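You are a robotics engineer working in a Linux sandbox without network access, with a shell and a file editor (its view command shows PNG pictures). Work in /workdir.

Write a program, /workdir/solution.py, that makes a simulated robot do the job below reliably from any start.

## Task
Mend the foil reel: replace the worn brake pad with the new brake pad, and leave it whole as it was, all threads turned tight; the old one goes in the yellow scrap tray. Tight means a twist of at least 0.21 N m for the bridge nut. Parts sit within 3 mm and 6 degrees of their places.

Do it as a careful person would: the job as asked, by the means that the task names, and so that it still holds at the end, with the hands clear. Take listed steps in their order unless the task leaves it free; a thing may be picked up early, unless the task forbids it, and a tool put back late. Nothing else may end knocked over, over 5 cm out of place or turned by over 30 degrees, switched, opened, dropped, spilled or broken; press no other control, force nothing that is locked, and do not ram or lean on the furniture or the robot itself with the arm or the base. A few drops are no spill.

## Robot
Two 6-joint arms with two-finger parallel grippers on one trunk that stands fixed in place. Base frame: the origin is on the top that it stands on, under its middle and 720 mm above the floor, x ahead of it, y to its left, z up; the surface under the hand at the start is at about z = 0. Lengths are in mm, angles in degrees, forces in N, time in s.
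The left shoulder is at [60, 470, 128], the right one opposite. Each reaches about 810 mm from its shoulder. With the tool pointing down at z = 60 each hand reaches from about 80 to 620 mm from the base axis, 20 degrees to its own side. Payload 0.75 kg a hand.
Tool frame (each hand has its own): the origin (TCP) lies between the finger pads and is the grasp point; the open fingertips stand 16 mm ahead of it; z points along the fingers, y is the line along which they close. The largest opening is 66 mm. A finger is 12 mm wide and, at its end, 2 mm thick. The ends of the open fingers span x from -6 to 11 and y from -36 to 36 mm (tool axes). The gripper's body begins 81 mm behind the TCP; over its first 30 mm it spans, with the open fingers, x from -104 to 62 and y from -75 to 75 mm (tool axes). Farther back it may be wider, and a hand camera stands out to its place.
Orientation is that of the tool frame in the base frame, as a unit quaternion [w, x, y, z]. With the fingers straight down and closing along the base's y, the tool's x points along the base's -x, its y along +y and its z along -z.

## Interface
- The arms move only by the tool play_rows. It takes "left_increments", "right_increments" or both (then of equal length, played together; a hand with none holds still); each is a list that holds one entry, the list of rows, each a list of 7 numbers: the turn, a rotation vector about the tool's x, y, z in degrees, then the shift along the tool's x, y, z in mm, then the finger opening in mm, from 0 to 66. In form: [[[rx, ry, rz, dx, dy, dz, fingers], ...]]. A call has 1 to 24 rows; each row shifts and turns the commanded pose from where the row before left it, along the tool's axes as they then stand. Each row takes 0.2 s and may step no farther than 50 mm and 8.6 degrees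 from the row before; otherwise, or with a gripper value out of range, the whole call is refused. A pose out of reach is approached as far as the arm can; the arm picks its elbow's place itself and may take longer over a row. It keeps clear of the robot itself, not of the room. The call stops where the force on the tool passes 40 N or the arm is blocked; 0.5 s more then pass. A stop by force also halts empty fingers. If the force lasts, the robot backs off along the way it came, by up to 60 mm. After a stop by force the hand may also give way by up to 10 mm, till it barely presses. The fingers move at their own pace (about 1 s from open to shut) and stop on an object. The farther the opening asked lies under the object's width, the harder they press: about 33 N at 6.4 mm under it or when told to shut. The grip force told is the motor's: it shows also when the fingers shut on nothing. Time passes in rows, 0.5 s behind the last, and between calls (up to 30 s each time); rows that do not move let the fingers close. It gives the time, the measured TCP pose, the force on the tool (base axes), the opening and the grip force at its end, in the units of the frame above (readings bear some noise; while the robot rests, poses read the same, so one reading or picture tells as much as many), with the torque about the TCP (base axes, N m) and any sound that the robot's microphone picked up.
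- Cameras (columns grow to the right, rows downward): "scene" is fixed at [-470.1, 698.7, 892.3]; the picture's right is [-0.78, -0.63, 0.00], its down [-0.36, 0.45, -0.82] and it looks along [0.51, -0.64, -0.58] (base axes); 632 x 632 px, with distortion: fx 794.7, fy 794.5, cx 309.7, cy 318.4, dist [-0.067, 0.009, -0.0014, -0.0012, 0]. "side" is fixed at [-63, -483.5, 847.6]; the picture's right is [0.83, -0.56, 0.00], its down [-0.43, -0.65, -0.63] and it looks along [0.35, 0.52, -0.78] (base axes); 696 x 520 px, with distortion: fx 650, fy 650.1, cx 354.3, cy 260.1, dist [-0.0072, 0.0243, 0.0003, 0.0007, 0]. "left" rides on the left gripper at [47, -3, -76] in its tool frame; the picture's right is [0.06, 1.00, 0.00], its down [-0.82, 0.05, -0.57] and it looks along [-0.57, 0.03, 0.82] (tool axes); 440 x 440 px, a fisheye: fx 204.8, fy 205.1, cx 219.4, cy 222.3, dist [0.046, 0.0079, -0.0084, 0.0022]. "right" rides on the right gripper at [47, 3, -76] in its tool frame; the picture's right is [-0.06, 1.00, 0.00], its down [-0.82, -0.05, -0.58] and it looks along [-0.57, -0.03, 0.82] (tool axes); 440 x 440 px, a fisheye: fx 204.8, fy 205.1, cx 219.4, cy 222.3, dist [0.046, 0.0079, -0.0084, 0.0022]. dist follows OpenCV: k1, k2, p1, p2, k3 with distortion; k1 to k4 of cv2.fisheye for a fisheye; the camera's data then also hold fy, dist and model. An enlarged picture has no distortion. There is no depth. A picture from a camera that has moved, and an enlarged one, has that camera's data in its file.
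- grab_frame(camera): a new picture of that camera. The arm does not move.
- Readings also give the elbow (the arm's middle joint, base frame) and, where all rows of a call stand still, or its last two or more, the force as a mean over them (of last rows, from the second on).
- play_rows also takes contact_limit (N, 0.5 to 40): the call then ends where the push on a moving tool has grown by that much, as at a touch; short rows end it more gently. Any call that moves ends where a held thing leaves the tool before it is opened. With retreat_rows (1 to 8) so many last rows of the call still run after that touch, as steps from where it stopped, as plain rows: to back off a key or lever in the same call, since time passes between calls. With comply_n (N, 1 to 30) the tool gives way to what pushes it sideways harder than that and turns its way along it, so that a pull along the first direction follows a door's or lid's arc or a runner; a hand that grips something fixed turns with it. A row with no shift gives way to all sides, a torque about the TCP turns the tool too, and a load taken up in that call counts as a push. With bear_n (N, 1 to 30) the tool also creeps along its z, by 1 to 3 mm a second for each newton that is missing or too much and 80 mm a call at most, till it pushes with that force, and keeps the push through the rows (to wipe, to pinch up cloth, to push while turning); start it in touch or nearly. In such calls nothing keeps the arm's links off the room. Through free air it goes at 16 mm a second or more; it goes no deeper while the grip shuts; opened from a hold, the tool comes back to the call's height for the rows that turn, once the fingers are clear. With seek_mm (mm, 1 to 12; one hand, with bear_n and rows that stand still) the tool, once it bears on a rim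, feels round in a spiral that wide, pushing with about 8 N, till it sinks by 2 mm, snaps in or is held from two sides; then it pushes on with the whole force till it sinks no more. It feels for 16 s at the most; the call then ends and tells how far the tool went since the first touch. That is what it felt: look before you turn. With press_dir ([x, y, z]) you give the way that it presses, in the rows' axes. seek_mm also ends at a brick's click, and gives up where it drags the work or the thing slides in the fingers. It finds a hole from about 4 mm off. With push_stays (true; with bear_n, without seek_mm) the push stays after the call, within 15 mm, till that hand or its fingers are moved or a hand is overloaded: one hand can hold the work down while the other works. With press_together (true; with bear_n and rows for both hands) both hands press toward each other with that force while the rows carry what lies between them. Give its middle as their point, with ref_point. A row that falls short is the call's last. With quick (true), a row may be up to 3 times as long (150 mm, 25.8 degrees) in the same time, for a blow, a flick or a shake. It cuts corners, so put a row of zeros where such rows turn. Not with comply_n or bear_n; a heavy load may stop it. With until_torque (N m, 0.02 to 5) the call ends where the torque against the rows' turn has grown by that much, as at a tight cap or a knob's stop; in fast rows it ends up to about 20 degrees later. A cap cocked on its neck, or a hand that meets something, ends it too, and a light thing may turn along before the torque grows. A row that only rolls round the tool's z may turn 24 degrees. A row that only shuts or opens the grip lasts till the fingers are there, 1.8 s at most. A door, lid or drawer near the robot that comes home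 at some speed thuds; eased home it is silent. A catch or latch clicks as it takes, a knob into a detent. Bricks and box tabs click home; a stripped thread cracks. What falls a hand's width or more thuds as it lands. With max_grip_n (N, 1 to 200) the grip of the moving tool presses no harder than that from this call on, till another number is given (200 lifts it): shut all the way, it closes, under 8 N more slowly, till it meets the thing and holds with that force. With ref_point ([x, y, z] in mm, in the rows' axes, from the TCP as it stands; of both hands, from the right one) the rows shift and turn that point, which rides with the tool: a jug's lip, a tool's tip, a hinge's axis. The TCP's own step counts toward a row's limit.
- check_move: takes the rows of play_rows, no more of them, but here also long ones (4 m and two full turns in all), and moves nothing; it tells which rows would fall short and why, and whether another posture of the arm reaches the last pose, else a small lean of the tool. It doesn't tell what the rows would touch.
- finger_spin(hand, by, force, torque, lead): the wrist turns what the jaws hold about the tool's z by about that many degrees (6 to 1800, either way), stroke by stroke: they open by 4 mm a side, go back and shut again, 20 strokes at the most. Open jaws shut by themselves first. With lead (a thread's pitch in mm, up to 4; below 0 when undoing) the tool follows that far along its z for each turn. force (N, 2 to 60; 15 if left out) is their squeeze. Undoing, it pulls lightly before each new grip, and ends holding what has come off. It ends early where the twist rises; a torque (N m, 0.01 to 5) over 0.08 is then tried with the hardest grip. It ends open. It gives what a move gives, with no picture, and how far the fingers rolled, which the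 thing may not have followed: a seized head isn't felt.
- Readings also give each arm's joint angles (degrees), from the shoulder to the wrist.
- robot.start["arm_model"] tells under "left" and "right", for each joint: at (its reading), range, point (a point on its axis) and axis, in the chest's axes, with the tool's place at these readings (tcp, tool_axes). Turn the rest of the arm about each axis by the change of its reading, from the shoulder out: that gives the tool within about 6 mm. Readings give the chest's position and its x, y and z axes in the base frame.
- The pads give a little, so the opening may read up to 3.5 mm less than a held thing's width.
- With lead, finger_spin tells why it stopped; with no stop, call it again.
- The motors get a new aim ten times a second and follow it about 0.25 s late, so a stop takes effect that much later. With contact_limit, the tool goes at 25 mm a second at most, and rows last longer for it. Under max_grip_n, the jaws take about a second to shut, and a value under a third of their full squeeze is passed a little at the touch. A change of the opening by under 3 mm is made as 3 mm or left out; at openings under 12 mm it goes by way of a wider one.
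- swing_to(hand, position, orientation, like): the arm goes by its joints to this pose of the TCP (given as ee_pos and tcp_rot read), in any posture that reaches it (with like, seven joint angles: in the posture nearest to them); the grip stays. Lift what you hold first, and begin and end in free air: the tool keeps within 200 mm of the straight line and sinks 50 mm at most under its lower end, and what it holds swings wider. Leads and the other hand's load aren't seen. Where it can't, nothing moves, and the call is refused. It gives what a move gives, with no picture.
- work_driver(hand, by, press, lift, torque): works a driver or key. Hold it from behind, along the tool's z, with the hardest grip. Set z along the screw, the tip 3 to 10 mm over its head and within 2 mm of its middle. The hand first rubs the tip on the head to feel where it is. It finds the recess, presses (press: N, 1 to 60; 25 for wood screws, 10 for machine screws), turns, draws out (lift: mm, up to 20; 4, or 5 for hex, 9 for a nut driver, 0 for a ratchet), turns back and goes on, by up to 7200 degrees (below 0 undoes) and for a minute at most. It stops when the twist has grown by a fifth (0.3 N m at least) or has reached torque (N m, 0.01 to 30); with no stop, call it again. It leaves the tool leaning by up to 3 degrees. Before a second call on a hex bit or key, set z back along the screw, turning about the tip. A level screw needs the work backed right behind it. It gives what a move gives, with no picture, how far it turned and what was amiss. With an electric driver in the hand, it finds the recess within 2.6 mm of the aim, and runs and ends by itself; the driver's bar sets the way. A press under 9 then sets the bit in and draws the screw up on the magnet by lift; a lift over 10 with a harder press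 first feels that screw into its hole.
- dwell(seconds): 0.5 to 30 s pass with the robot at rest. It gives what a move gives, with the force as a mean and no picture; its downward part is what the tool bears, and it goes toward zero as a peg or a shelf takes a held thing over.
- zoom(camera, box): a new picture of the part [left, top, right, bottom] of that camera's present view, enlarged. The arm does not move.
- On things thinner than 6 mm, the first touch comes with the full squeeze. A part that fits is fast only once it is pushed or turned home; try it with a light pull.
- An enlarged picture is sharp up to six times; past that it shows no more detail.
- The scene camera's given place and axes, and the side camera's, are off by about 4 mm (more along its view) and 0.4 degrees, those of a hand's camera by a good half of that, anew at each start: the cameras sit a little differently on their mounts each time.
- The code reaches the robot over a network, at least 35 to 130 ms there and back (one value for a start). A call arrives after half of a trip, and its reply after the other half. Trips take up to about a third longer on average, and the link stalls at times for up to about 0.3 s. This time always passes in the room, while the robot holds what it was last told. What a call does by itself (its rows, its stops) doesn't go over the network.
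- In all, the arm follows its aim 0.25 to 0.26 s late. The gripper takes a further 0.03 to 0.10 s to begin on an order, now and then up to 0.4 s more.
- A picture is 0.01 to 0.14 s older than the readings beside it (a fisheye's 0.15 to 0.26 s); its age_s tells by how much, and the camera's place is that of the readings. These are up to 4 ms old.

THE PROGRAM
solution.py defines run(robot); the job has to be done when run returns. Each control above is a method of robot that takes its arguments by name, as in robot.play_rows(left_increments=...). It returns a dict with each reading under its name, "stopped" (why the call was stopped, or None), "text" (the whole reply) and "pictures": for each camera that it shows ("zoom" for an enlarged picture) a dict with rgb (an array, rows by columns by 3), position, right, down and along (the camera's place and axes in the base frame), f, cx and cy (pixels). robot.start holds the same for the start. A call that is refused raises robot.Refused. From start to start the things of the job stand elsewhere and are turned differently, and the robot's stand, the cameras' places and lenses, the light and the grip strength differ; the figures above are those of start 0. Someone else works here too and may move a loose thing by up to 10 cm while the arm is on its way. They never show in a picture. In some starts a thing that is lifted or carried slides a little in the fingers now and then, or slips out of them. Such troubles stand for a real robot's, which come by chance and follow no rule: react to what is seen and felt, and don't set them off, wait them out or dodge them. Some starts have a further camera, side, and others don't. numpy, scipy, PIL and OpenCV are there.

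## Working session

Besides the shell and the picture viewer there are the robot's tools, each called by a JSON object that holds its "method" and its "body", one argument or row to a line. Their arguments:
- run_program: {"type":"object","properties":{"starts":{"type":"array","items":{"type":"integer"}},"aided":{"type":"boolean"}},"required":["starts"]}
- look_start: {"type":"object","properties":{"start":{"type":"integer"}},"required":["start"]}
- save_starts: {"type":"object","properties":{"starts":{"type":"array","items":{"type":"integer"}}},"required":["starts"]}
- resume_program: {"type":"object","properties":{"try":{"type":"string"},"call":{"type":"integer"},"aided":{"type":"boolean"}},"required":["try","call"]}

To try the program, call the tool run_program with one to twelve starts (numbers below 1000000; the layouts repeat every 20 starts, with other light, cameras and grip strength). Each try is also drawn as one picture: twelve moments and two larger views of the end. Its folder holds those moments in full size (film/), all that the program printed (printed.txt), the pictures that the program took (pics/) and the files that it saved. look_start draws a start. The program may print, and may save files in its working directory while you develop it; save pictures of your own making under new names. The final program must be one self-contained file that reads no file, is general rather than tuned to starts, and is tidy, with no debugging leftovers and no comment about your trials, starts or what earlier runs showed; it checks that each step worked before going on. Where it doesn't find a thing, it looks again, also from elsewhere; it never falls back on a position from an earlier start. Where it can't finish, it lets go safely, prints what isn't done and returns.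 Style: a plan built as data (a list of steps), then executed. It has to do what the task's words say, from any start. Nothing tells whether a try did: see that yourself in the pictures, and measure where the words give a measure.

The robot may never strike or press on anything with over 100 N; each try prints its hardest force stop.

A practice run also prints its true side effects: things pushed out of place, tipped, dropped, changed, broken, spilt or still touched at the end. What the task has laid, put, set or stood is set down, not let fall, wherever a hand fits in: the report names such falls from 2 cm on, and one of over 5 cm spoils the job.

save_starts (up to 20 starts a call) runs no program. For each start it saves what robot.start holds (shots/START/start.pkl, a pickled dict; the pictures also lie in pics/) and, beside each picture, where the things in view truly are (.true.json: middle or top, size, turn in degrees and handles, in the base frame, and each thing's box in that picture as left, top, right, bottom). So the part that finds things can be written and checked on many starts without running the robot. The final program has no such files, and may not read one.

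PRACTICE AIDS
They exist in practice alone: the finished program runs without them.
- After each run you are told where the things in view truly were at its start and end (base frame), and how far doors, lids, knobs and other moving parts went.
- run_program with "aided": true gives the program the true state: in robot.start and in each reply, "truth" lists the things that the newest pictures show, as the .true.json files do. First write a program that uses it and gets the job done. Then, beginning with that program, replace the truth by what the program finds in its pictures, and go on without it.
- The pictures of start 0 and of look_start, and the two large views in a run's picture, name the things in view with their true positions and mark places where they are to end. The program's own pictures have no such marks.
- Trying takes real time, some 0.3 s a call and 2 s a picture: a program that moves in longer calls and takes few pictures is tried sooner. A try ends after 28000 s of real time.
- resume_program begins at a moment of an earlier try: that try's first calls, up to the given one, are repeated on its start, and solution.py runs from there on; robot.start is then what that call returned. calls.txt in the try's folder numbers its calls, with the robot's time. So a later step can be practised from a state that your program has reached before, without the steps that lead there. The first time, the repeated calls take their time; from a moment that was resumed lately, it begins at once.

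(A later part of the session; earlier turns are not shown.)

```bash
cd /workdir; ls; ls dev dev/src; wc -l dev/src/*; cat dev/build.py; cat dev/src/a_geo.py
```

```text
dev
lay.py
pics
runs
shots
solution.py
start0
dev:
__pycache__
ba.py
build.py
cal1.pkl
cal1.py
cal2.pkl
cal2.py
cal3.py
cal4.py
fing.py
fing2.py
fing3.py
h.py
handpic.py
handpic2.py
k0.py
lf.py
lib.py
m0.py
mounts.pkl
plot.py
pm.py
src
tri.py
ts.py
v0.py
x1.py

dev/src:
a_geo.py
b_see.py
c_models.py
d_arm.py
  164 dev/src/a_geo.py
  259 dev/src/b_see.py
  163 dev/src/c_models.py
  215 dev/src/d_arm.py
  801 total
import glob,sys
src=''.join(open(f).read() for f in sorted(glob.glob('/workdir/dev/src/*.py')))
open('/workdir/dev/lib.py','w').write(src)
import functools
import itertools
import time

import cv2
import numpy as np
from scipy.spatial import ConvexHull
from scipy.spatial.transform import Rotation


class Trouble(Exception):
    """A step did not work out."""


# ---------------------------------------------------------------- geometry (mm, degrees)

def rot(v):
    return cv2.Rodrigues(np.radians(np.asarray(v, float)))[0]


def rotvec(R):
    return Rotation.from_matrix(R).as_rotvec(degrees=True)


def frame(p=(0, 0, 0), turn=(0, 0, 0)):
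    T = np.eye(4)
    T[:3, :3], T[:3, 3] = rot(turn), p
    return T


def twist(v):
    return frame(v[:3], v[3:])


def untwist(T):
    return np.r_[T[:3, 3], rotvec(T[:3, :3])]


def inv(T):
    M = np.eye(4)
    M[:3, :3], M[:3, 3] = T[:3, :3].T, -T[:3, :3].T @ T[:3, 3]
    return M


def apply(T, P):
    return np.asarray(P, float) @ T[:3, :3].T + T[:3, 3]


def unit(v):
    return v / (np.linalg.norm(v, axis=-1, keepdims=True) + 1e-12)


def gap(goal, T):
    """Shift and turn, in the outer axes, that lead from T to goal."""
    return np.r_[goal[:3, 3] - T[:3, 3], rotvec(goal[:3, :3] @ T[:3, :3].T)]


def shifted(T, shift, turn=(0, 0, 0)):
    M = T.copy()
    M[:3, :3] = rot(turn) @ T[:3, :3]
    M[:3, 3] += shift
    return M


def raised(T, dz):
    return shifted(T, (0, 0, dz))


def between(A, B, step, turn_step):
    """Poses along the straight way from A (left out) to B."""
    d = gap(B, A)
    n = int(max(1, np.ceil(np.linalg.norm(d[:3]) / step), np.ceil(np.linalg.norm(d[3:]) / turn_step)))
    return [shifted(A, d[:3] * k / n, d[3:] * k / n) for k in range(1, n + 1)]


def downward(p, yaw=0, pitch=0):
    """Tool pose with the fingers down, turned about the vertical and leant about the closing line."""
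    return frame(p, (0, 0, yaw)) @ np.diag([-1., 1, -1, 1]) @ frame(turn=(0, pitch, 0))


def spun(T, angle):
    return T @ frame(turn=(0, 0, angle))


def yaw_of(T):
    return np.degrees(np.arctan2(-T[0, 1], T[1, 1]))


def wrapped(angle):
    return (angle + 180) % 360 - 180


def tilt_of(T):
    return np.degrees(np.arccos(np.clip(T[2, 2], -1, 1)))


def spread(*sigmas):
    return np.diag(np.square(np.array(sigmas, float)))


def carry_over(T):
    """Matrix that takes a small twist in T's own axes to the same motion in the outer axes."""
    A = np.kron(np.eye(2), T[:3, :3])
    A[:3, 3:] = np.radians(np.cross(T[:3, 3], T[:3, :3].T).T)
    return A


def ring(x, y, r, z, n):
    a = (np.arange(n) + .5) * 2 * np.pi / n
    return np.c_[x + r * np.cos(a), y + r * np.sin(a), np.full(n, float(z))]


# A solid is a convex body, given by the rows (normal, offset) of its bounding planes.

def hull(P):
    return np.unique(ConvexHull(P).equations.round(6), axis=0)


def box(low, high):
    return np.vstack([np.c_[np.eye(3), -np.array(high, float)], np.c_[-np.eye(3), np.array(low, float)]])


def cylinder(x, y, r, z0, z1):
    n = ring(0, 0, 1, 0, 16)
    return np.vstack([np.c_[n, -r - n[:, 0] * x - n[:, 1] * y], [0, 0, 1, -z1], [0, 0, -1, z0]])


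def moved(solids, T):
    M = inv(T)
    return [E @ M for E in solids]


def hidden(eye, P, solids, shrink=.5):
    """Which of the points P lie behind a solid, seen from eye."""
    out = np.zeros(len(P), bool)
    for E in solids:
        a, b = E[:, :3] @ eye + E[:, 3] + shrink, (P - eye) @ E[:, :3].T
        t = -a / np.where(np.abs(b) < 1e-9, 1e-9, b)
        out |= np.where(b < 0, t, 0).max(1) < np.minimum(np.where(b >= 0, t, 1).min(1), 1)
    return out


def stacked(solids):
    """The solids' planes in one array, filled up with repeats."""
    return np.array([np.resize(E, (max(map(len, solids)), 4)) for E in solids], np.float32)


def clearance(balls, planes):
    """Least distance of the balls (x, y, z, radius) from the stacked solids; below zero inside."""
    flat = planes.reshape(-1, 4)
    d = (flat[:, :3] @ balls[:, :3].T.astype(np.float32) + flat[:, 3:]).reshape(*planes.shape[:2], -1)
    return (d.max(1).min(0) - balls[:, 3]).min()


def as_balls(P, radius=0.):
    return np.c_[P, np.full(len(P), radius)]


def mirrored(P):
    return np.vstack([P, np.array(P) * [1, -1, 1]]).astype(float)


def corners(low, high):
    return np.array(list(itertools.product(*zip(low, high))), float)
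```

```bash
cd /workdir; cat dev/src/b_see.py
```

```text
# ---------------------------------------------------------------- pictures and edge fitting

# What a thing has more of than its surroundings, as weights on red, green and blue.
TONES = {'blue': (-.5, -.5, 1), 'unblue': (.5, .5, -1), 'red': (1, -1, 0), 'warm': (1, 0, -1),
         'green': (-.5, 1, -.5), 'yellow': (.5, .5, -1), 'light': (.33, .34, .33),
         'dark': (-.33, -.34, -.33), 'any': (0, 0, 0)}


FIXED_CAMERA, PLACED_CAMERA = spread(4, 4, 7, .4, .4, .4), spread(1.5, 1.5, 1.5, .25, .25, .25)


class View:
    """A picture with its lens and place, balanced so that grey things are grey."""

    def __init__(self, picture):
        self.f = np.array([picture['f'], picture.get('fy', picture['f'])])
        self.c = np.array([picture['cx'], picture['cy']])
        self.model, self.dist = picture.get('model'), picture.get('dist')
        axes = np.array([picture['right'], picture['down'], picture['along']]).T
        self.pose = frame(picture['position'], rotvec(axes))
        rgb = picture['rgb'].astype(np.float32)
        px = rgb[::3, ::3].reshape(-1, 3)
        px = px[(px.min(1) > 60) & (px.max(1) < 240)]
        gain = np.ones(3)
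        for tolerance in (.35, .15, .08):
            q = px * gain
            grey = q[np.ptp(q, axis=1) < tolerance * q.mean(1)]
            if len(grey) > 50:
                gain = gain / np.median(grey / grey.mean(1, keepdims=True), axis=0)
        self.rgb = (rgb * gain).astype(np.float32)
        self.blinds = []  # solids, in the camera's axes, that hide things
        self.doubt = FIXED_CAMERA  # covariance of the pose, in the camera's axes

    def project(self, X):
        if self.model == 'fisheye':
            r = np.hypot(X[..., 0], X[..., 1]) + 1e-9
            t, k = np.arctan2(r, X[..., 2]), self.dist
            q = np.minimum(t, 1.5) ** 2
            xy = X[..., :2] * (t * (1 + q * (k[0] + q * (k[1] + q * (k[2] + q * k[3])))) / r)[..., None]
        else:
            xy = X[..., :2] / np.maximum(X[..., 2:], 1e-3)
            if self.model == 'radial':
                k1, k2, p1, p2, k3 = self.dist
                x, y = xy[..., 0], xy[..., 1]
                q = np.minimum(x * x + y * y, 1)
                g = 1 + q * (k1 + q * (k2 + q * k3))
                xy = np.stack([x * g + 2 * p1 * x * y + p2 * (q + 2 * x * x),
                               y * g + p1 * (q + 2 * y * y) + 2 * p2 * x * y], -1)
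        return xy * self.f + self.c

    def pixels(self, P):
        return self.project(apply(inv(self.pose), P))

    def inside(self, uv, margin=3):
        h, w = self.rgb.shape[:2]
        ok = (uv > margin).all(-1) & (uv < np.array([w, h]) - 1 - margin).all(-1)
        if self.model == 'fisheye':
            ok &= np.linalg.norm(uv - self.c, axis=-1) < 1.17 * self.f[0] - margin
        return ok

    def doubt_at(self, place):
        """The covariance that the camera's own gives to a thing seen at place, in the thing's axes."""
        A = carry_over(inv(place) @ self.pose)
        return A @ self.doubt @ A.T

    def open_field(self):
        """For each fourth pixel, whether it is in the picture and not behind a blind."""
        h, w = self.rgb.shape[:2]
        field = self.inside(np.stack(np.meshgrid(np.arange(0, w, 4), np.arange(0, h, 4)), -1) + 2).astype(np.uint8)
        if self.blinds:
            rays = 500 * unit(np.stack(np.meshgrid(*[np.tan(np.linspace(-1.25, 1.25, 140))] * 2, [1.]), -1).reshape(-1, 3))
            for u, v in self.project(rays[hidden(np.zeros(3), rays, self.blinds, -1)]) // 4:
                cv2.circle(field, (int(u), int(v)), 1, 0, -1)
        return field.astype(bool)

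    def sample(self, uv):
        u = uv.astype(np.float32)
        return cv2.remap(self.rgb, u[..., 0], u[..., 1], cv2.INTER_LINEAR, borderMode=cv2.BORDER_REPLICATE)


class Shape:
    """The edges by which a thing is known, the solids it is made of, and balls that fill its slender parts."""

    def __init__(self):
        self.marks, self.walls, self.solids, self.balls = [], [], [], []

    def add(self, P, along, inward, tone):
        self.marks.append(np.hstack([P] + [np.broadcast_to(v, P.shape) for v in (along, inward, TONES[tone])]))
        return self

    def rim(self, r, z, tone, hole=False, at=(0, 0)):
        P = ring(*at, r, z, int(10 + 2 * r))
        out = unit(P - [*at, z])
        return self.add(P, np.cross([0, 0, 1], out), out if hole else -out, tone)

    def line(self, a, b, inward, tone, step=3):
        a, b = np.array(a, float), np.array(b, float)
        n = max(2, int(np.linalg.norm(b - a) / step))
        return self.add(a + np.outer((np.arange(n) + .5) / n, b - a), unit(b - a), np.array(inward, float), tone)

    def rectangle(self, x0, x1, y, z, tone, step=3, corner=2):
        C = np.array([(x0, -y, z), (x1, -y, z), (x1, y, z), (x0, y, z)], float)
        for a, b in zip(C, np.roll(C, -1, 0)):
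            t = unit(b - a)
            self.line(a + corner * t, b - corner * t, np.cross([0, 0, 1], t), tone, step)
        return self

    def drum(self, r, z0, z1, tone=None, at=(0, 0)):
        self.solids.append(cylinder(*at, r, z0, z1))
        self.balls.append(as_balls(ring(*at, r, z1, int(5 + r / 2))))
        self.balls += [[*at, z, r] for z in np.arange(z1 - r, z0, -max(r, 6))[:-1]]
        if tone:
            self.walls.append((np.array(at), r, z0, z1, tone))
        return self

    def block(self, x, y, z0, z1):
        self.solids.append(box((-x, -y, z0), (x, y, z1)))
        self.balls.append(as_balls(np.vstack(Shape().rectangle(-x, x, y, z1, 'any', 10, -4).marks)[:, :3]))
        return self

    def join(self, other, T):
        self.solids += moved(other.solids, T)
        return self

    def size(self):
        return sum(map(len, self.marks))

    def edges(self, eye):
        """All edge points, with the outlines that the round walls show toward eye."""
        outline = Shape()
        for at, r, z0, z1, tone in self.walls:
            d = eye[:2] - at
            if np.linalg.norm(d) > 1.2 * r:
                for side in (-1, 1):
                    a = np.arctan2(d[1], d[0]) + side * np.arccos(r / np.linalg.norm(d))
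                    n = np.array([np.cos(a), np.sin(a), 0])
                    outline.line(r * n + [*at, z0], r * n + [*at, z1], -n, tone)
        return np.vstack(self.marks + outline.marks)


def find_edges(view, shape, T, reach):
    """For each visible edge point of shape (at T in the camera's axes), the likeliest steps across it."""
    eye = inv(T)[:3, 3]
    E = shape.edges(eye)
    X = apply(T, E[:, :3])
    uv = view.project(X)
    ok = view.inside(uv) & (X[:, 2] > 5)
    ok[ok] = ~hidden(eye, E[ok, :3], shape.solids)
    ok[ok] = ~hidden(np.zeros(3), X[ok], view.blinds, -1)
    E, X, uv = E[ok], X[ok], uv[ok]
    if len(E) < 6:
        return None
    along = view.project(X + .1 * E[:, 3:6] @ T[:3, :3].T) - uv
    weight, along = np.clip(15 * np.linalg.norm(along, axis=1), .3, 1), unit(along)
    normal = np.c_[-along[:, 1], along[:, 0]]
    inward = view.project(X + .1 * E[:, 6:9] @ T[:3, :3].T) - uv
    normal *= np.sign(np.sum(normal * inward, 1) + 1e-9)[:, None]
    k = np.arange(-reach - 1.5, reach + 1.6, .5)
    at = uv[:, None] + k[None, :, None] * normal[:, None]
    profile = sum(view.sample(at + j * along[:, None]) for j in (-1, 0, 1)) / 3
    change, level = profile[:, 4:] - profile[:, :-4], (profile[:, 4:] + profile[:, :-4]).mean(2) / 2 + 25
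    step = np.einsum('nkc,nc->nk', change, E[:, 9:])
    free = ~E[:, 9:].any(1)
    step[free] = np.linalg.norm(change[free], axis=2) * .58
    step *= view.inside(at[:, 2:-2], 1)
    a, b, c = step[:, :-2], step[:, 1:-1], step[:, 2:]
    contrast = np.maximum(b, 0) / level[:, 1:-1]
    strength = ((b > a) & (b >= c)) * contrast ** 2 / (contrast ** 2 + .12 ** 2)
    offset = k[3:-3] + .25 * (a - c) / np.minimum(a - 2 * b + c, -1e-6)
    best = np.argsort(-strength, axis=1)[:, :5]
    strength = np.take_along_axis(strength, best, 1)
    return E[:, :3], uv, normal, weight, strength, np.take_along_axis(offset, best, 1) * (strength > 0)


WIDE, NEAR, FINE = ((30, 16), (16, 7), (7, 2.5), (3, .9)), ((12, 5), (5, 2), (3, .9)), ((5, 2), (3, .9))


class Fit:
    """The pose that lays a shape's edges best on a picture, from a guess and its covariance."""

    def __init__(self, view, shape, guess, doubt, passes=NEAR):
        start = T = inv(view.pose) @ guess
        prior = np.linalg.inv(doubt)
        self.pose, self.knowledge, self.support, self.count = guess, np.zeros((6, 6)), 0., 0
        for reach, width in passes:
            found = find_edges(view, shape, T, reach)
            if found is None:
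                return
            P, uv0, normal, weight, strength, offset = found
            for sigma in np.geomspace(width, max(.6, width / 3), 6):
                X = apply(T, P)
                uv = view.project(X)
                G = np.stack([np.sum((view.project(X + .01 * a) - uv) * normal, 1) * 100 for a in T[:3, :3].T], 1)
                J = np.c_[G, np.radians(np.cross(P, G))]
                miss = offset - np.sum((uv - uv0) * normal, 1)[:, None]
                match = strength * np.exp(-.5 * (miss / sigma) ** 2)
                match /= match.sum(1, keepdims=True) + .15
                w = weight / (3 * sigma ** 2)
                H = (J.T * (match.sum(1) * w)) @ J
                pull = J.T @ ((match * miss).sum(1) * w) - prior @ untwist(inv(start) @ T)
                T = T @ twist(np.linalg.solve(H + prior, pull))
        self.pose, self.knowledge, self.count = view.pose @ T, H, len(P)
        self.support = np.average(match.sum(1), weights=weight)
        self.points, self.matches = P, match.sum(1)  #D


def outline_score(view, outline, places, step):
    """For each place (x, y, z, yaw), how plainly the outline shows there, and how much of it is in view."""
    E = np.vstack(outline.marks)
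    E = E[np.linspace(0, len(E) - 1, 44).astype(int)]
    P = np.vstack([E[:, :3] + .8 * step * E[:, 6:9], E[:, :3] - .8 * step * E[:, 6:9]])
    field, to_camera = view.open_field(), inv(view.pose)
    score, share = np.zeros(len(places)), np.zeros(len(places))
    for yaw in np.unique(places[:, 3]):
        chosen = np.flatnonzero(places[:, 3] == yaw)
        X = (places[chosen, :3] @ to_camera[:3, :3].T)[:, None] + apply(to_camera, P @ rot((0, 0, yaw)).T)
        uv = view.project(X.astype(np.float32))
        cell = np.clip(uv // 4, 0, np.array(field.shape[::-1]) - 1).astype(int)
        seen = np.logical_and(*np.split(field[cell[..., 1], cell[..., 0]] & (X[..., 2] > 5), 2, 1))
        inner, outer = np.split(view.sample(uv), 2, 1)
        change = np.where(E[:, 9:].any(1), np.einsum('nkc,kc->nk', inner - outer, E[:, 9:]),
                          .58 * np.linalg.norm(inner - outer, axis=2))
        contrast = change / ((inner + outer).mean(2) / 2 + 25)
        score[chosen] = (seen * contrast / np.hypot(contrast, .2)).mean(1)
        share[chosen] = seen.mean(1)
    return score, share


def search(views, thing, low, high, taken=(), tries=6):
    """How well the likeliest upright pose of a thing between the corners low and high fits, and that pose."""
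    axes = [np.arange(a, b + 1, thing.step) for a, b in zip(low, high)] + [[0.], thing.yaws]
    places = np.stack(np.meshgrid(*axes), -1).reshape(-1, 4)
    for other in taken:
        places = places[other.distance(places[:, :2]) > .5 * thing.radius]
    if len(places) == 0:
        return 0., None
    score, share = np.sum([outline_score(view, thing.outline, places, thing.step) for view in views], 0)
    score, found = score / (share + .4), []
    turn = np.ptp(thing.yaws) / max(1, len(thing.yaws) - 1) / 2 + .01
    for _ in range(tries):
        x, y, _, yaw = places[score.argmax()]
        near = np.hypot(*(places[:, :2] - (x, y)).T) < 2.5 * thing.step
        score[near & (np.abs(places[:, 3] - yaw) <= 4 * turn)] = -1
        doubt = spread(thing.step, thing.step, .3, .1, .1, turn)
        found.append(fit_upright(views, thing.shape, frame((x, y, 0), (0, 0, yaw)), doubt))
    return max(found, key=lambda pair: pair[0])


def fit_upright(views, shape, guess, doubt):
    """Fit a shape that stands on the table; gives how well it fits in the two best views, and its pose."""
    fits = [Fit(view, shape, guess, doubt + view.doubt_at(guess), WIDE) for view in views]
    merit = np.array([fit.support * min(1, fit.count / shape.size() / .5) for fit in fits])
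    offsets = np.array([untwist(inv(guess) @ fit.pose) for fit in fits])
    middle = offsets[merit.argmax()]
    merit[np.linalg.norm(offsets[:, :2] - middle[:2], axis=1) > 15] = 0
    pose = guess @ twist(np.average(offsets, 0, merit ** 6 + 1e-12) * [1, 1, 0, 0, 0, 1])
    return np.sort(merit)[-2:].mean(), pose
```

```bash
cd /workdir; cat dev/src/c_models.py; cat dev/src/d_arm.py
```

```text
# ---------------------------------------------------------------- the hand and the things

MOUNTS = {'left': twist([46.891, -2.791, -75.288, -28.084, -26.437, 83.679]),
          'right': twist([46.853, 2.216, -75.648, -26.884, -28.538, 90.251])}
FULL_OPEN = 66


def finger_edges(opening):
    shape = Shape()
    A, B, inner, outer = np.array([[8.6, .13, 16.55], [-1.4, -.08, 15.95], [-24.6, 6.5, -48.4], [15.1, 19.1, -19.4]])
    for side in (-1, 1):
        def on(p):
            return p * [1, side, 1] + [0, side * opening / 2, 0]
        shape.line(on(.85 * A + .15 * B), on(.85 * B + .15 * A), (0, side, 0), 'dark', 1)
        shape.line(on(.97 * B + .03 * inner), on(inner), (0, side, 0), 'dark', 2)
        shape.line(on(.97 * A + .03 * outer + [0, .5, 0]), on(.8 * outer + .2 * A), (-1, 0, 0), 'dark', 2)
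    return shape


BLADE = np.array([[8.6, 0, 16.5], [-1.4, 0, 16], [8.6, 1.5, 16.5], [-1.4, 1.5, 16], [-28, 7.5, -56], [-28, 27.5, -56],
                  [19, 6, -38], [19, 27.5, -38], [19, 7.5, -70], [19, 27.5, -70], [-20, 8, -70], [-20, 27.5, -70]])
KNUCKLE = np.array([[x, y, z] for y in (7, 27.5) for x, z in ((18, -36), (26, -42), (28, -50), (24, -57), (10, -50))])


FINGER = np.vstack([BLADE, KNUCKLE])
HAND_BODY = (corners((-14, -75, -83), (12, 75, -74)),                                                 # rail
             mirrored([(x, y, z) for x, y in ((-31, 20), (-21, 75), (20, 75), (37, 20)) for z in (-83.5, -104)]),
             np.vstack([apply(MOUNTS['left'], corners((-8, -8, -17), (8, 8, 0))) * [1, 0, 1] + [0, y, 0]
                        for y in (-11, 11)]),                                                          # camera
             mirrored([(x, 23, z) for x, z in ((-30, -106), (-104, -98), (-116, -122), (-78, -143), (-30, -138))]),
             np.vstack([ring(0, 0, 40, z, 8) for z in (-104, -150, -190, -228)]))                      # wrist
FINGERTIP = 16


def fingers(opening, *pieces):
    return [P * [1, side, 1] + [0, side * opening / 2, 0] for side in (-1, 1) for P in pieces]


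@functools.lru_cache(None)
def finger_solids(opening):
    return [hull(P) for P in fingers(opening, BLADE, KNUCKLE)] + [box((-25, -75, -100), (22, 75, -71))]


@functools.lru_cache(None)
def hand_body(opening):
    pieces = fingers(opening, FINGER) + list(HAND_BODY)
    return as_balls(np.vstack(pieces)), [hull(P) for P in pieces]


# The reel's frame stands on the table under the spindle, with y along the bridge.
STUD_Y, STUD_TOP, SPINDLE_TOP, NUT_HOME, NUT_LOOSE, THREAD_PITCH = 80, 135.5, 121, 122, 130, 1.25


def stand_shape():
    """What stays of the reel when all loose parts are off: plate, label, bolts, rollers, posts, spindle."""
    shape = Shape().rectangle(-50.3, 50.3, 108.5, 7.5, 'blue').rectangle(-46.3, -32.7, 26.4, 8, 'light', 2.5, 1)
    for side in (-1, 1):
        for x in (-39.3, 39.3):
            shape.rim(5.4, 10, 'unblue', at=(x, side * 97.4))
        roller, post = (37.9, side * 66.1), (0, side * STUD_Y)
        shape.drum(6.8, 30, 83.6, 'light', roller).rim(6.8, 83.6, 'light', at=roller).drum(3, 83.6, 88, at=roller)
        shape.drum(7, 10, 112, 'any', post).drum(4, 112, STUD_TOP, at=post)
    return shape.block(50.3, 108.5, -1, 7.5).drum(23, 7, 18).drum(5, 18, 108).drum(3.7, 104, SPINDLE_TOP)


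def whole_reel():
    shape = stand_shape()
    for side in (-1, 1):
        at = (0, side * STUD_Y)
        shape.drum(13.5, 122, 135, at=at).rim(13.5, 135, 'dark', at=at).rim(13.5, 122, 'dark', at=at)
    shape.rectangle(-15, 15, 95, 122, 'any', 4).rim(5.7, 122, 'light', True).block(15, 95, 112, 122)
    return shape.drum(27, 32, 82).drum(29, 27, 32).drum(29, 82, 86).rim(29.4, 85.2, 'red')


def leaflet_shape():
    shape, foot, top, half = Shape(), np.array([-96.5, 0, 2]), np.array([46, 0, 264]), np.array([0, 210, 0])
    shape.line(foot - half, foot + half, unit(top - foot), 'light', 8)
    for side in (-1, 1):
        shape.line(foot + side * half, top + side * half, (0, -side, 0), 'light', 8)
    shape.line(top - half, top + half, unit(foot - top), 'light', 12)
    shape.balls.append(as_balls(np.vstack(shape.marks)[:, :3]))
    shape.solids.append(hull(mirrored([foot + half, top + half, (-96.5, 210, -1), (96.5, 210, -1)])))
    return shape


def tray_shape():
    shape = Shape().rectangle(-50, 50, 60, 28, 'yellow', 4, 9)
    shape.balls.append(as_balls(np.vstack(Shape().rectangle(-48, 48, 58, 26, 'any', 5).marks)[:, :3], 2))
    return shape


class Thing:
    """Something on the table. A search for it goes by its outline, in steps of the given length and over
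    the given yaws. Its footprint is a rectangle (half) grown by radius."""

    def __init__(self, name, shape, outline, step, yaws=(0,), half=(0, 0), radius=0):
        self.name, self.shape, self.outline, self.step, self.yaws = name, shape, outline, step, np.array(yaws, float)
        self.half, self.radius, self.pose = np.array(half), radius, None

    def distance(self, xy):
        local = (xy - self.pose[:2, 3]) @ self.pose[:2, :2]
        return np.linalg.norm(np.maximum(np.abs(local) - self.half, 0), axis=-1) - self.radius


class Part(Thing):
    """A loose part of the reel, with its origin under its middle. seat is its place in the reel's frame, mouth the
    height of the tip that it slides onto, width what the fingers span, grip their tips' height over its bottom."""

    spins = sorted(range(-180, 180, 10), key=abs)
    leans = [(pitch, 0) for pitch in (0, 8, -8, 14, -14, 17, -17, 21, -21, 26, -26, 32, -32, 38, -38)]

    def __init__(self, name, shape, outline, radius, height, seat, width, grip, mouth=SPINDLE_TOP, spare=16):
        super().__init__(name, shape, outline, max(3, radius / 5), radius=radius)
        self.height, self.seat, self.width, self.grip, self.mouth = height, frame(seat), width, grip, mouth
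        self.open = min(FULL_OPEN, width + spare)
        self.where = 'reel'  # or 'table', 'tray', 'hand', or None when it is lost
        self.hold = None     # its pose in the tool's frame

    def hold_for(self, pitch, roll):
        lowest = 5 * abs(np.sin(np.radians(pitch))) + self.width / 2 * abs(np.sin(np.radians(roll)))
        tool = downward((0, 0, self.grip + lowest), 0, pitch) @ frame(turn=(roll, 0, 0))
        return inv(tool @ frame((0 if isinstance(self, Nut) else -1.5, 0, -FINGERTIP)))


class Bar(Part):
    spins = (90, -90)
    leans = sorted(itertools.product((0, 12, -12, 24, -24, 36, -36, 45, -45), (0, 4, -4, 8, -8)),
                   key=lambda lean: abs(lean[0]) + 6 * abs(lean[1]))

    def __init__(self):
        outline = Shape().rectangle(-15, 15, 95, 10, 'any', 4)
        shape = Shape().rectangle(-15, 15, 95, 10, 'any', 4).block(15, 95, 0, 10).rim(5.7, 10, 'any', True)
        for side in (-1, 1):
            shape.rim(4.6, 10, 'any', True, (0, side * STUD_Y))
        super().__init__('bridge bar', shape, outline, 15, 10, (0, 0, 112), 30, 1.5, STUD_TOP, 20)
        self.half, self.step, self.yaws = np.array([0, 80]), 7, np.arange(-90., 90, 6)


class Nut(Part):
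    def __init__(self, name, side):
        shape = Shape().drum(13.5, 0, 13).rim(13.6, 13, 'dark').rim(13.6, 0, 'dark').rim(4.2, 13, 'light', True)
        super().__init__(name, shape, Shape().rim(14, 6, 'dark'), 14, 13, (0, side * STUD_Y, NUT_LOOSE), 28, 5, STUD_TOP)


def pad(name, tone):
    shape = Shape().drum(25, 0, 9).rim(25, 9, tone).rim(25, 0, tone).rim(5.75, 9, tone, True)
    return Part(name, shape, Shape().rim(25, 5, tone), 25, 9, (0, 0, 18), 50, 2, spare=9)


def all_parts():
    hub = Shape().drum(29, 0, 5).drum(12, 5, 52).rim(29.1, 5, 'any').rim(12, 51.5, 'any').rim(5.6, 53, 'light', True)
    roll = Shape().drum(27, 0, 50).rim(27, 50, 'warm').rim(27, 0, 'warm').rim(12.55, 50, 'light', True)
    flange = Shape().drum(29, 0, 4).drum(14, 4, 14).rim(29.1, 4, 'red').rim(13.9, 14, 'any').rim(5.6, 14, 'red', True)
    spring = Shape().drum(9.4, 0, 15).rim(9.4, 15, 'green').rim(9.4, 0, 'green').rim(5.5, 15, 'green', True)
    parts = [pad('worn pad', 'any'), pad('new pad', 'warm'),
             Part('hub', hub, Shape().rim(29, 5, 'any'), 29, 53, (0, 0, 27), 24, 30),
             Part('foil roll', roll, Shape().rim(27, 50, 'warm'), 27, 50, (0, 0, 32), 54, 30, 80),
             Part('flange', flange, Shape().rim(29, 4, 'red'), 29, 14, (0, 0, 82), 28, 6.5),
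             Part('spring', spring, Shape().rim(9.5, 9, 'green'), 9.5, 15, (0, 0, 96), 19, 4),
             Bar(), Nut('left nut', 1), Nut('right nut', -1)]
    return {part.name: part for part in parts}


# ---------------------------------------------------------------- an arm that learns its own errors

class Chain:
    """Kinematics of one arm by its joint readings."""

    def __init__(self, model, chest):
        self.used = [i for i, axis in enumerate(model['axis']) if np.linalg.norm(axis) > .5]
        self.q0 = np.array(model['at'])[self.used]
        self.limits = np.array(model['range'])[self.used]
        self.axes = unit(np.array(model['axis'])[self.used]) @ chest[:3, :3].T
        self.points = apply(chest, np.array(model['point'])[self.used])
        self.tool = chest @ frame(model['tcp'], rotvec(np.array(model['tool_axes']).T))

    def forward(self, q):
        """The tool's pose, its Jacobian and a point on each joint's axis."""
        T, M, axes, points = np.eye(4), np.eye(4), np.empty((6, 3)), np.empty((6, 3))
        for j, (axis, point) in enumerate(zip(self.axes, self.points)):
            axes[j], points[j] = T[:3, :3] @ axis, T[:3, :3] @ point + T[:3, 3]
            M[:3, :3] = rot(axis * (q[j] - self.q0[j]))
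            M[:3, 3] = point - M[:3, :3] @ point
            T = T @ M
        T = T @ self.tool
        return T, np.vstack([np.radians(np.cross(axes, T[:3, 3] - points)).T, axes.T]), points

    def inverse(self, goal, q):
        """Joint angles near q that give the pose, or None."""
        for _ in range(25):
            T, J, _ = self.forward(q)
            miss = gap(goal, T)
            if np.abs(miss).max() < .005:
                return q
            d = np.linalg.solve(J.T @ J + 1e-4 * np.eye(6), J.T @ miss)
            q = q + d * min(1, 25 / np.abs(d).max())
        return None


class Arm:
    """Poses are true ones. The errors of the readings are learnt from pictures of the reel:
    an offset for each joint, a misplaced foot, and a rest at the tool that fades as the arm moves on."""

    SLACK = np.array([.27, .62, .35, .05, .08, .4])   # how far a joint's aim must lead before the joint follows
    TRIFLE = np.array([.07, .08, .15, 0, 0, .2])      # joint errors not worth turning back for
    WAIST_STOP = 76.                                  # farther in, the arm meets the robot's body
    REST = spread(.6, .6, .6, .2, .2, .2)

    def __init__(self, robot, side):
        self.robot, self.side, self.sign = robot, side, 1 if side == 'left' else -1
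        start = robot.start
        chest = frame(start['chest position'], rotvec(np.array(start['chest axes']).T))
        self.chain = Chain(start['arm_model'][side], chest)
        self.mount = MOUNTS[side]
        self.errors = np.zeros(18)
        self.doubt = spread(1.5, 1, 1.5, 3.5, 3.5, 3.5, 6, 6, 3, 1, .5, .5, .6, .6, .6, .2, .2, .2)
        self.grip, self.q = FULL_OPEN, None
        self.read(start)
        self.aim, self.trail = self.q.copy(), np.zeros(6)

    # -- where the arm is

    def read(self, reply):
        self.reply = reply
        w, x, y, z = reply[self.side + '_tcp_rot']
        told = frame(reply[self.side + '_ee_pos'], Rotation.from_quat([x, y, z, w]).as_rotvec(degrees=True))
        self.opening = reply[self.side + '_opening']
        self.take_place(told, np.array(reply[self.side + '_joint angles'])[self.chain.used])

    def take_place(self, told, near):
        q = self.chain.inverse(told, near)
        q = near if q is None else q
        if self.q is not None:
            way = gap(told, self.chain.forward(self.q)[0])
            keep = np.exp(-np.linalg.norm(way[:3]) / 150 - np.linalg.norm(way[3:]) / 60)
            fade = np.r_[np.ones(12), np.full(6, keep)]
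            self.errors, self.doubt = self.errors * fade, self.doubt * np.outer(fade, fade)
            self.doubt[12:, 12:] += (1 - keep ** 2) * self.REST
        self.q = q

    def pose_at(self, q):
        return twist(self.errors[6:12]) @ self.chain.forward(q + self.errors[:6])[0] @ twist(self.errors[12:])

    @property
    def pose(self):
        return self.pose_at(self.q)

    def joints_for(self, goal, near):
        """The readings at which the tool truly stands at goal, or None if it can't."""
        q = self.chain.inverse(inv(twist(self.errors[6:12])) @ goal @ inv(twist(self.errors[12:])),
                               near + self.errors[:6])
        if q is None:
            return None
        q = q - self.errors[:6]
        low, high = self.chain.limits.T
        fits = (q > low + [3, 3, 12, 3, 3, 3]).all() and (q < high - 3).all() and q[0] < self.WAIST_STOP
        return q if fits else None

    # -- looking

    def look(self):
        time.sleep(.25)  # the picture is older than the readings
        view = View(self.robot.grab_frame(camera=self.side)['pictures'][self.side])
        self.take_place(view.pose @ inv(MOUNTS[self.side]), self.q)
        view.pose = self.pose @ self.mount
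        view.blinds = moved(finger_solids(self.opening), inv(self.mount))
        return view

    def find_mount(self, view):
        """The camera's place on the hand, from the fingers in its picture."""
        view.pose, view.blinds = MOUNTS[self.side], []
        to_tool = carry_over(view.pose)
        fit = Fit(view, finger_edges(self.opening), np.eye(4), to_tool @ spread(2.5, 2.5, 2.5, .2, .2, .2) @ to_tool.T,
                  ((16, 8), (8, 3), (3, .9)))
        return inv(fit.pose) @ view.pose, fit.support

    def sensitivity(self, place):
        """How a thing that truly stands at place seems to move, in its own axes, with each error."""
        T, J, _ = self.chain.forward(self.q + self.errors[:6])
        about_tool = carry_over(frame(T[:3, 3])) @ J
        return -carry_over(inv(place)) @ np.hstack([about_tool, np.eye(6), carry_over(T)])

    def learn(self, view, shape, place, passes):
        """Fit a shape whose place is known, and learn from where it seems to be."""
        A = self.sensitivity(place)
        on_camera = carry_over(inv(place) @ view.pose)
        doubt = A @ self.doubt @ A.T + on_camera @ spread(.15, .15, .25, .05, .05, .05) @ on_camera.T
        fit = Fit(view, shape, place, doubt, passes)
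        if fit.support > .35 and fit.count > 30:
            gain = self.doubt @ A.T @ np.linalg.inv(doubt)
            self.errors = self.errors + gain @ untwist(inv(place) @ fit.pose)
            self.doubt = self.doubt - gain @ (doubt - np.linalg.inv(np.linalg.inv(doubt) + fit.knowledge)) @ gain.T
            fit.seen = inv(view.pose) @ fit.pose
            view.pose = self.pose @ self.mount
        return fit

    # -- moving

    def rows_to(self, aims):
        rows, T = [], self.chain.forward(self.aim)[0]
        for aim in aims:
            for step in between(T, self.chain.forward(aim)[0], 45, 8):
                d = untwist(inv(T) @ step)
                rows.append([*map(float, d[3:]), *map(float, d[:3]), float(self.grip)])
                T = step
        return rows

    def play(self, rows, aim, free, **options):
        """Play rows that end at the joint aim. In free air, learn by how much the joints trail their aim."""
        for i in range(0, len(rows), 24):
            self.read(self.robot.play_rows(**{self.side + '_increments': [rows[i:i + 24]]}, **options))
            if self.reply['stopped'] or 'short' in self.reply['text']:
                self.aim = self.q + self.trail
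                return False
        self.aim = aim
        if free:
            self.trail = np.clip(self.trail, aim - self.q - self.SLACK, aim - self.q + self.SLACK)
        return True

    def run_joints(self, path, free=True, check=False, **options):
        """Lead the joints through the angles in path, taking up their slack at each turning back."""
        aims, q = [], self.q
        slack = np.clip(self.aim - self.q - self.trail, -self.SLACK, self.SLACK)
        for goal in path:
            wanted = np.sign(goal - q) * self.SLACK
            goes = (np.abs(goal - q) > self.TRIFLE) | (np.abs(wanted - slack) < .15)
            q, slack = np.where(goes, goal, q), np.where(goes, wanted, slack)
            aims.append(q + self.trail + slack)
        rows = self.rows_to(aims)
        if check and 'short' in self.robot.check_move(**{self.side + '_increments': [rows[:24]]})['text']:
            raise Trouble(f'the {self.side} arm has no free way')
        return self.play(rows, aims[-1], free, **options)

    def joint_path(self, goals, step, turn_step, start=None):
        path, q = [], self.q if start is None else start
        T = self.pose_at(q)
        for goal in goals:
            for pose in between(T, goal, step, turn_step):
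                q = self.joints_for(pose, q)
                if q is None:
                    return None
                path.append(q)
            T = goal
        return path

    def move(self, *goals, step=30, turn_step=7, **options):
        path = self.joint_path(goals, step, turn_step)
        if path is None:
            raise Trouble(f'the {self.side} arm cannot reach {goals[-1][:3, 3].round()}')
        return self.run_joints(path, **options)

    def settle(self, goal, tolerance=.6, tries=8):
        """Nudge the tool till it rests at goal; gives the miss that is left."""
        weights = np.array([1, 1, .5, 1, 1, 1])
        for attempt in range(tries + 1):
            miss = gap(goal, self.pose) * weights
            size = max(np.linalg.norm(miss[:3]), np.linalg.norm(miss[3:]) * .8)
            if size < tolerance or attempt == tries:
                return size
            J = self.chain.forward(self.q + self.errors[:6])[1] * weights[:, None]
            d = np.linalg.solve(J.T @ J + .05 * np.eye(6), J.T @ miss)
            taken_up = np.abs(np.sign(d) * self.SLACK - (self.aim - self.q - self.trail)) < .15
            J = J * ((np.abs(d) > self.TRIFLE) | taken_up)
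            self.run_joints([self.q + .9 * np.linalg.solve(J.T @ J + .05 * np.eye(6), J.T @ miss)])

    def set_grip(self, opening, **options):
        self.grip = opening
        self.play([[0, 0, 0, 0, 0, 0, float(opening)]], self.aim, False, **options)

    def roll(self, angle, rise=0, pace=24, **options):
        """Turn the last joint alone by angle, while the hand rises."""
        n = int(np.ceil(abs(angle) / pace))
        T, J, _ = self.chain.forward(self.aim)
        turn = angle * np.sign(J[3:, 5] @ T[:3, 2])
        aim = self.chain.inverse(T @ frame((0, 0, -rise), (0, 0, turn)), self.aim + [0, 0, 0, 0, 0, angle])
        return self.play([[0, 0, float(turn / n), 0, 0, float(-rise / n), float(self.grip)]] * n, aim, False, **options)
```

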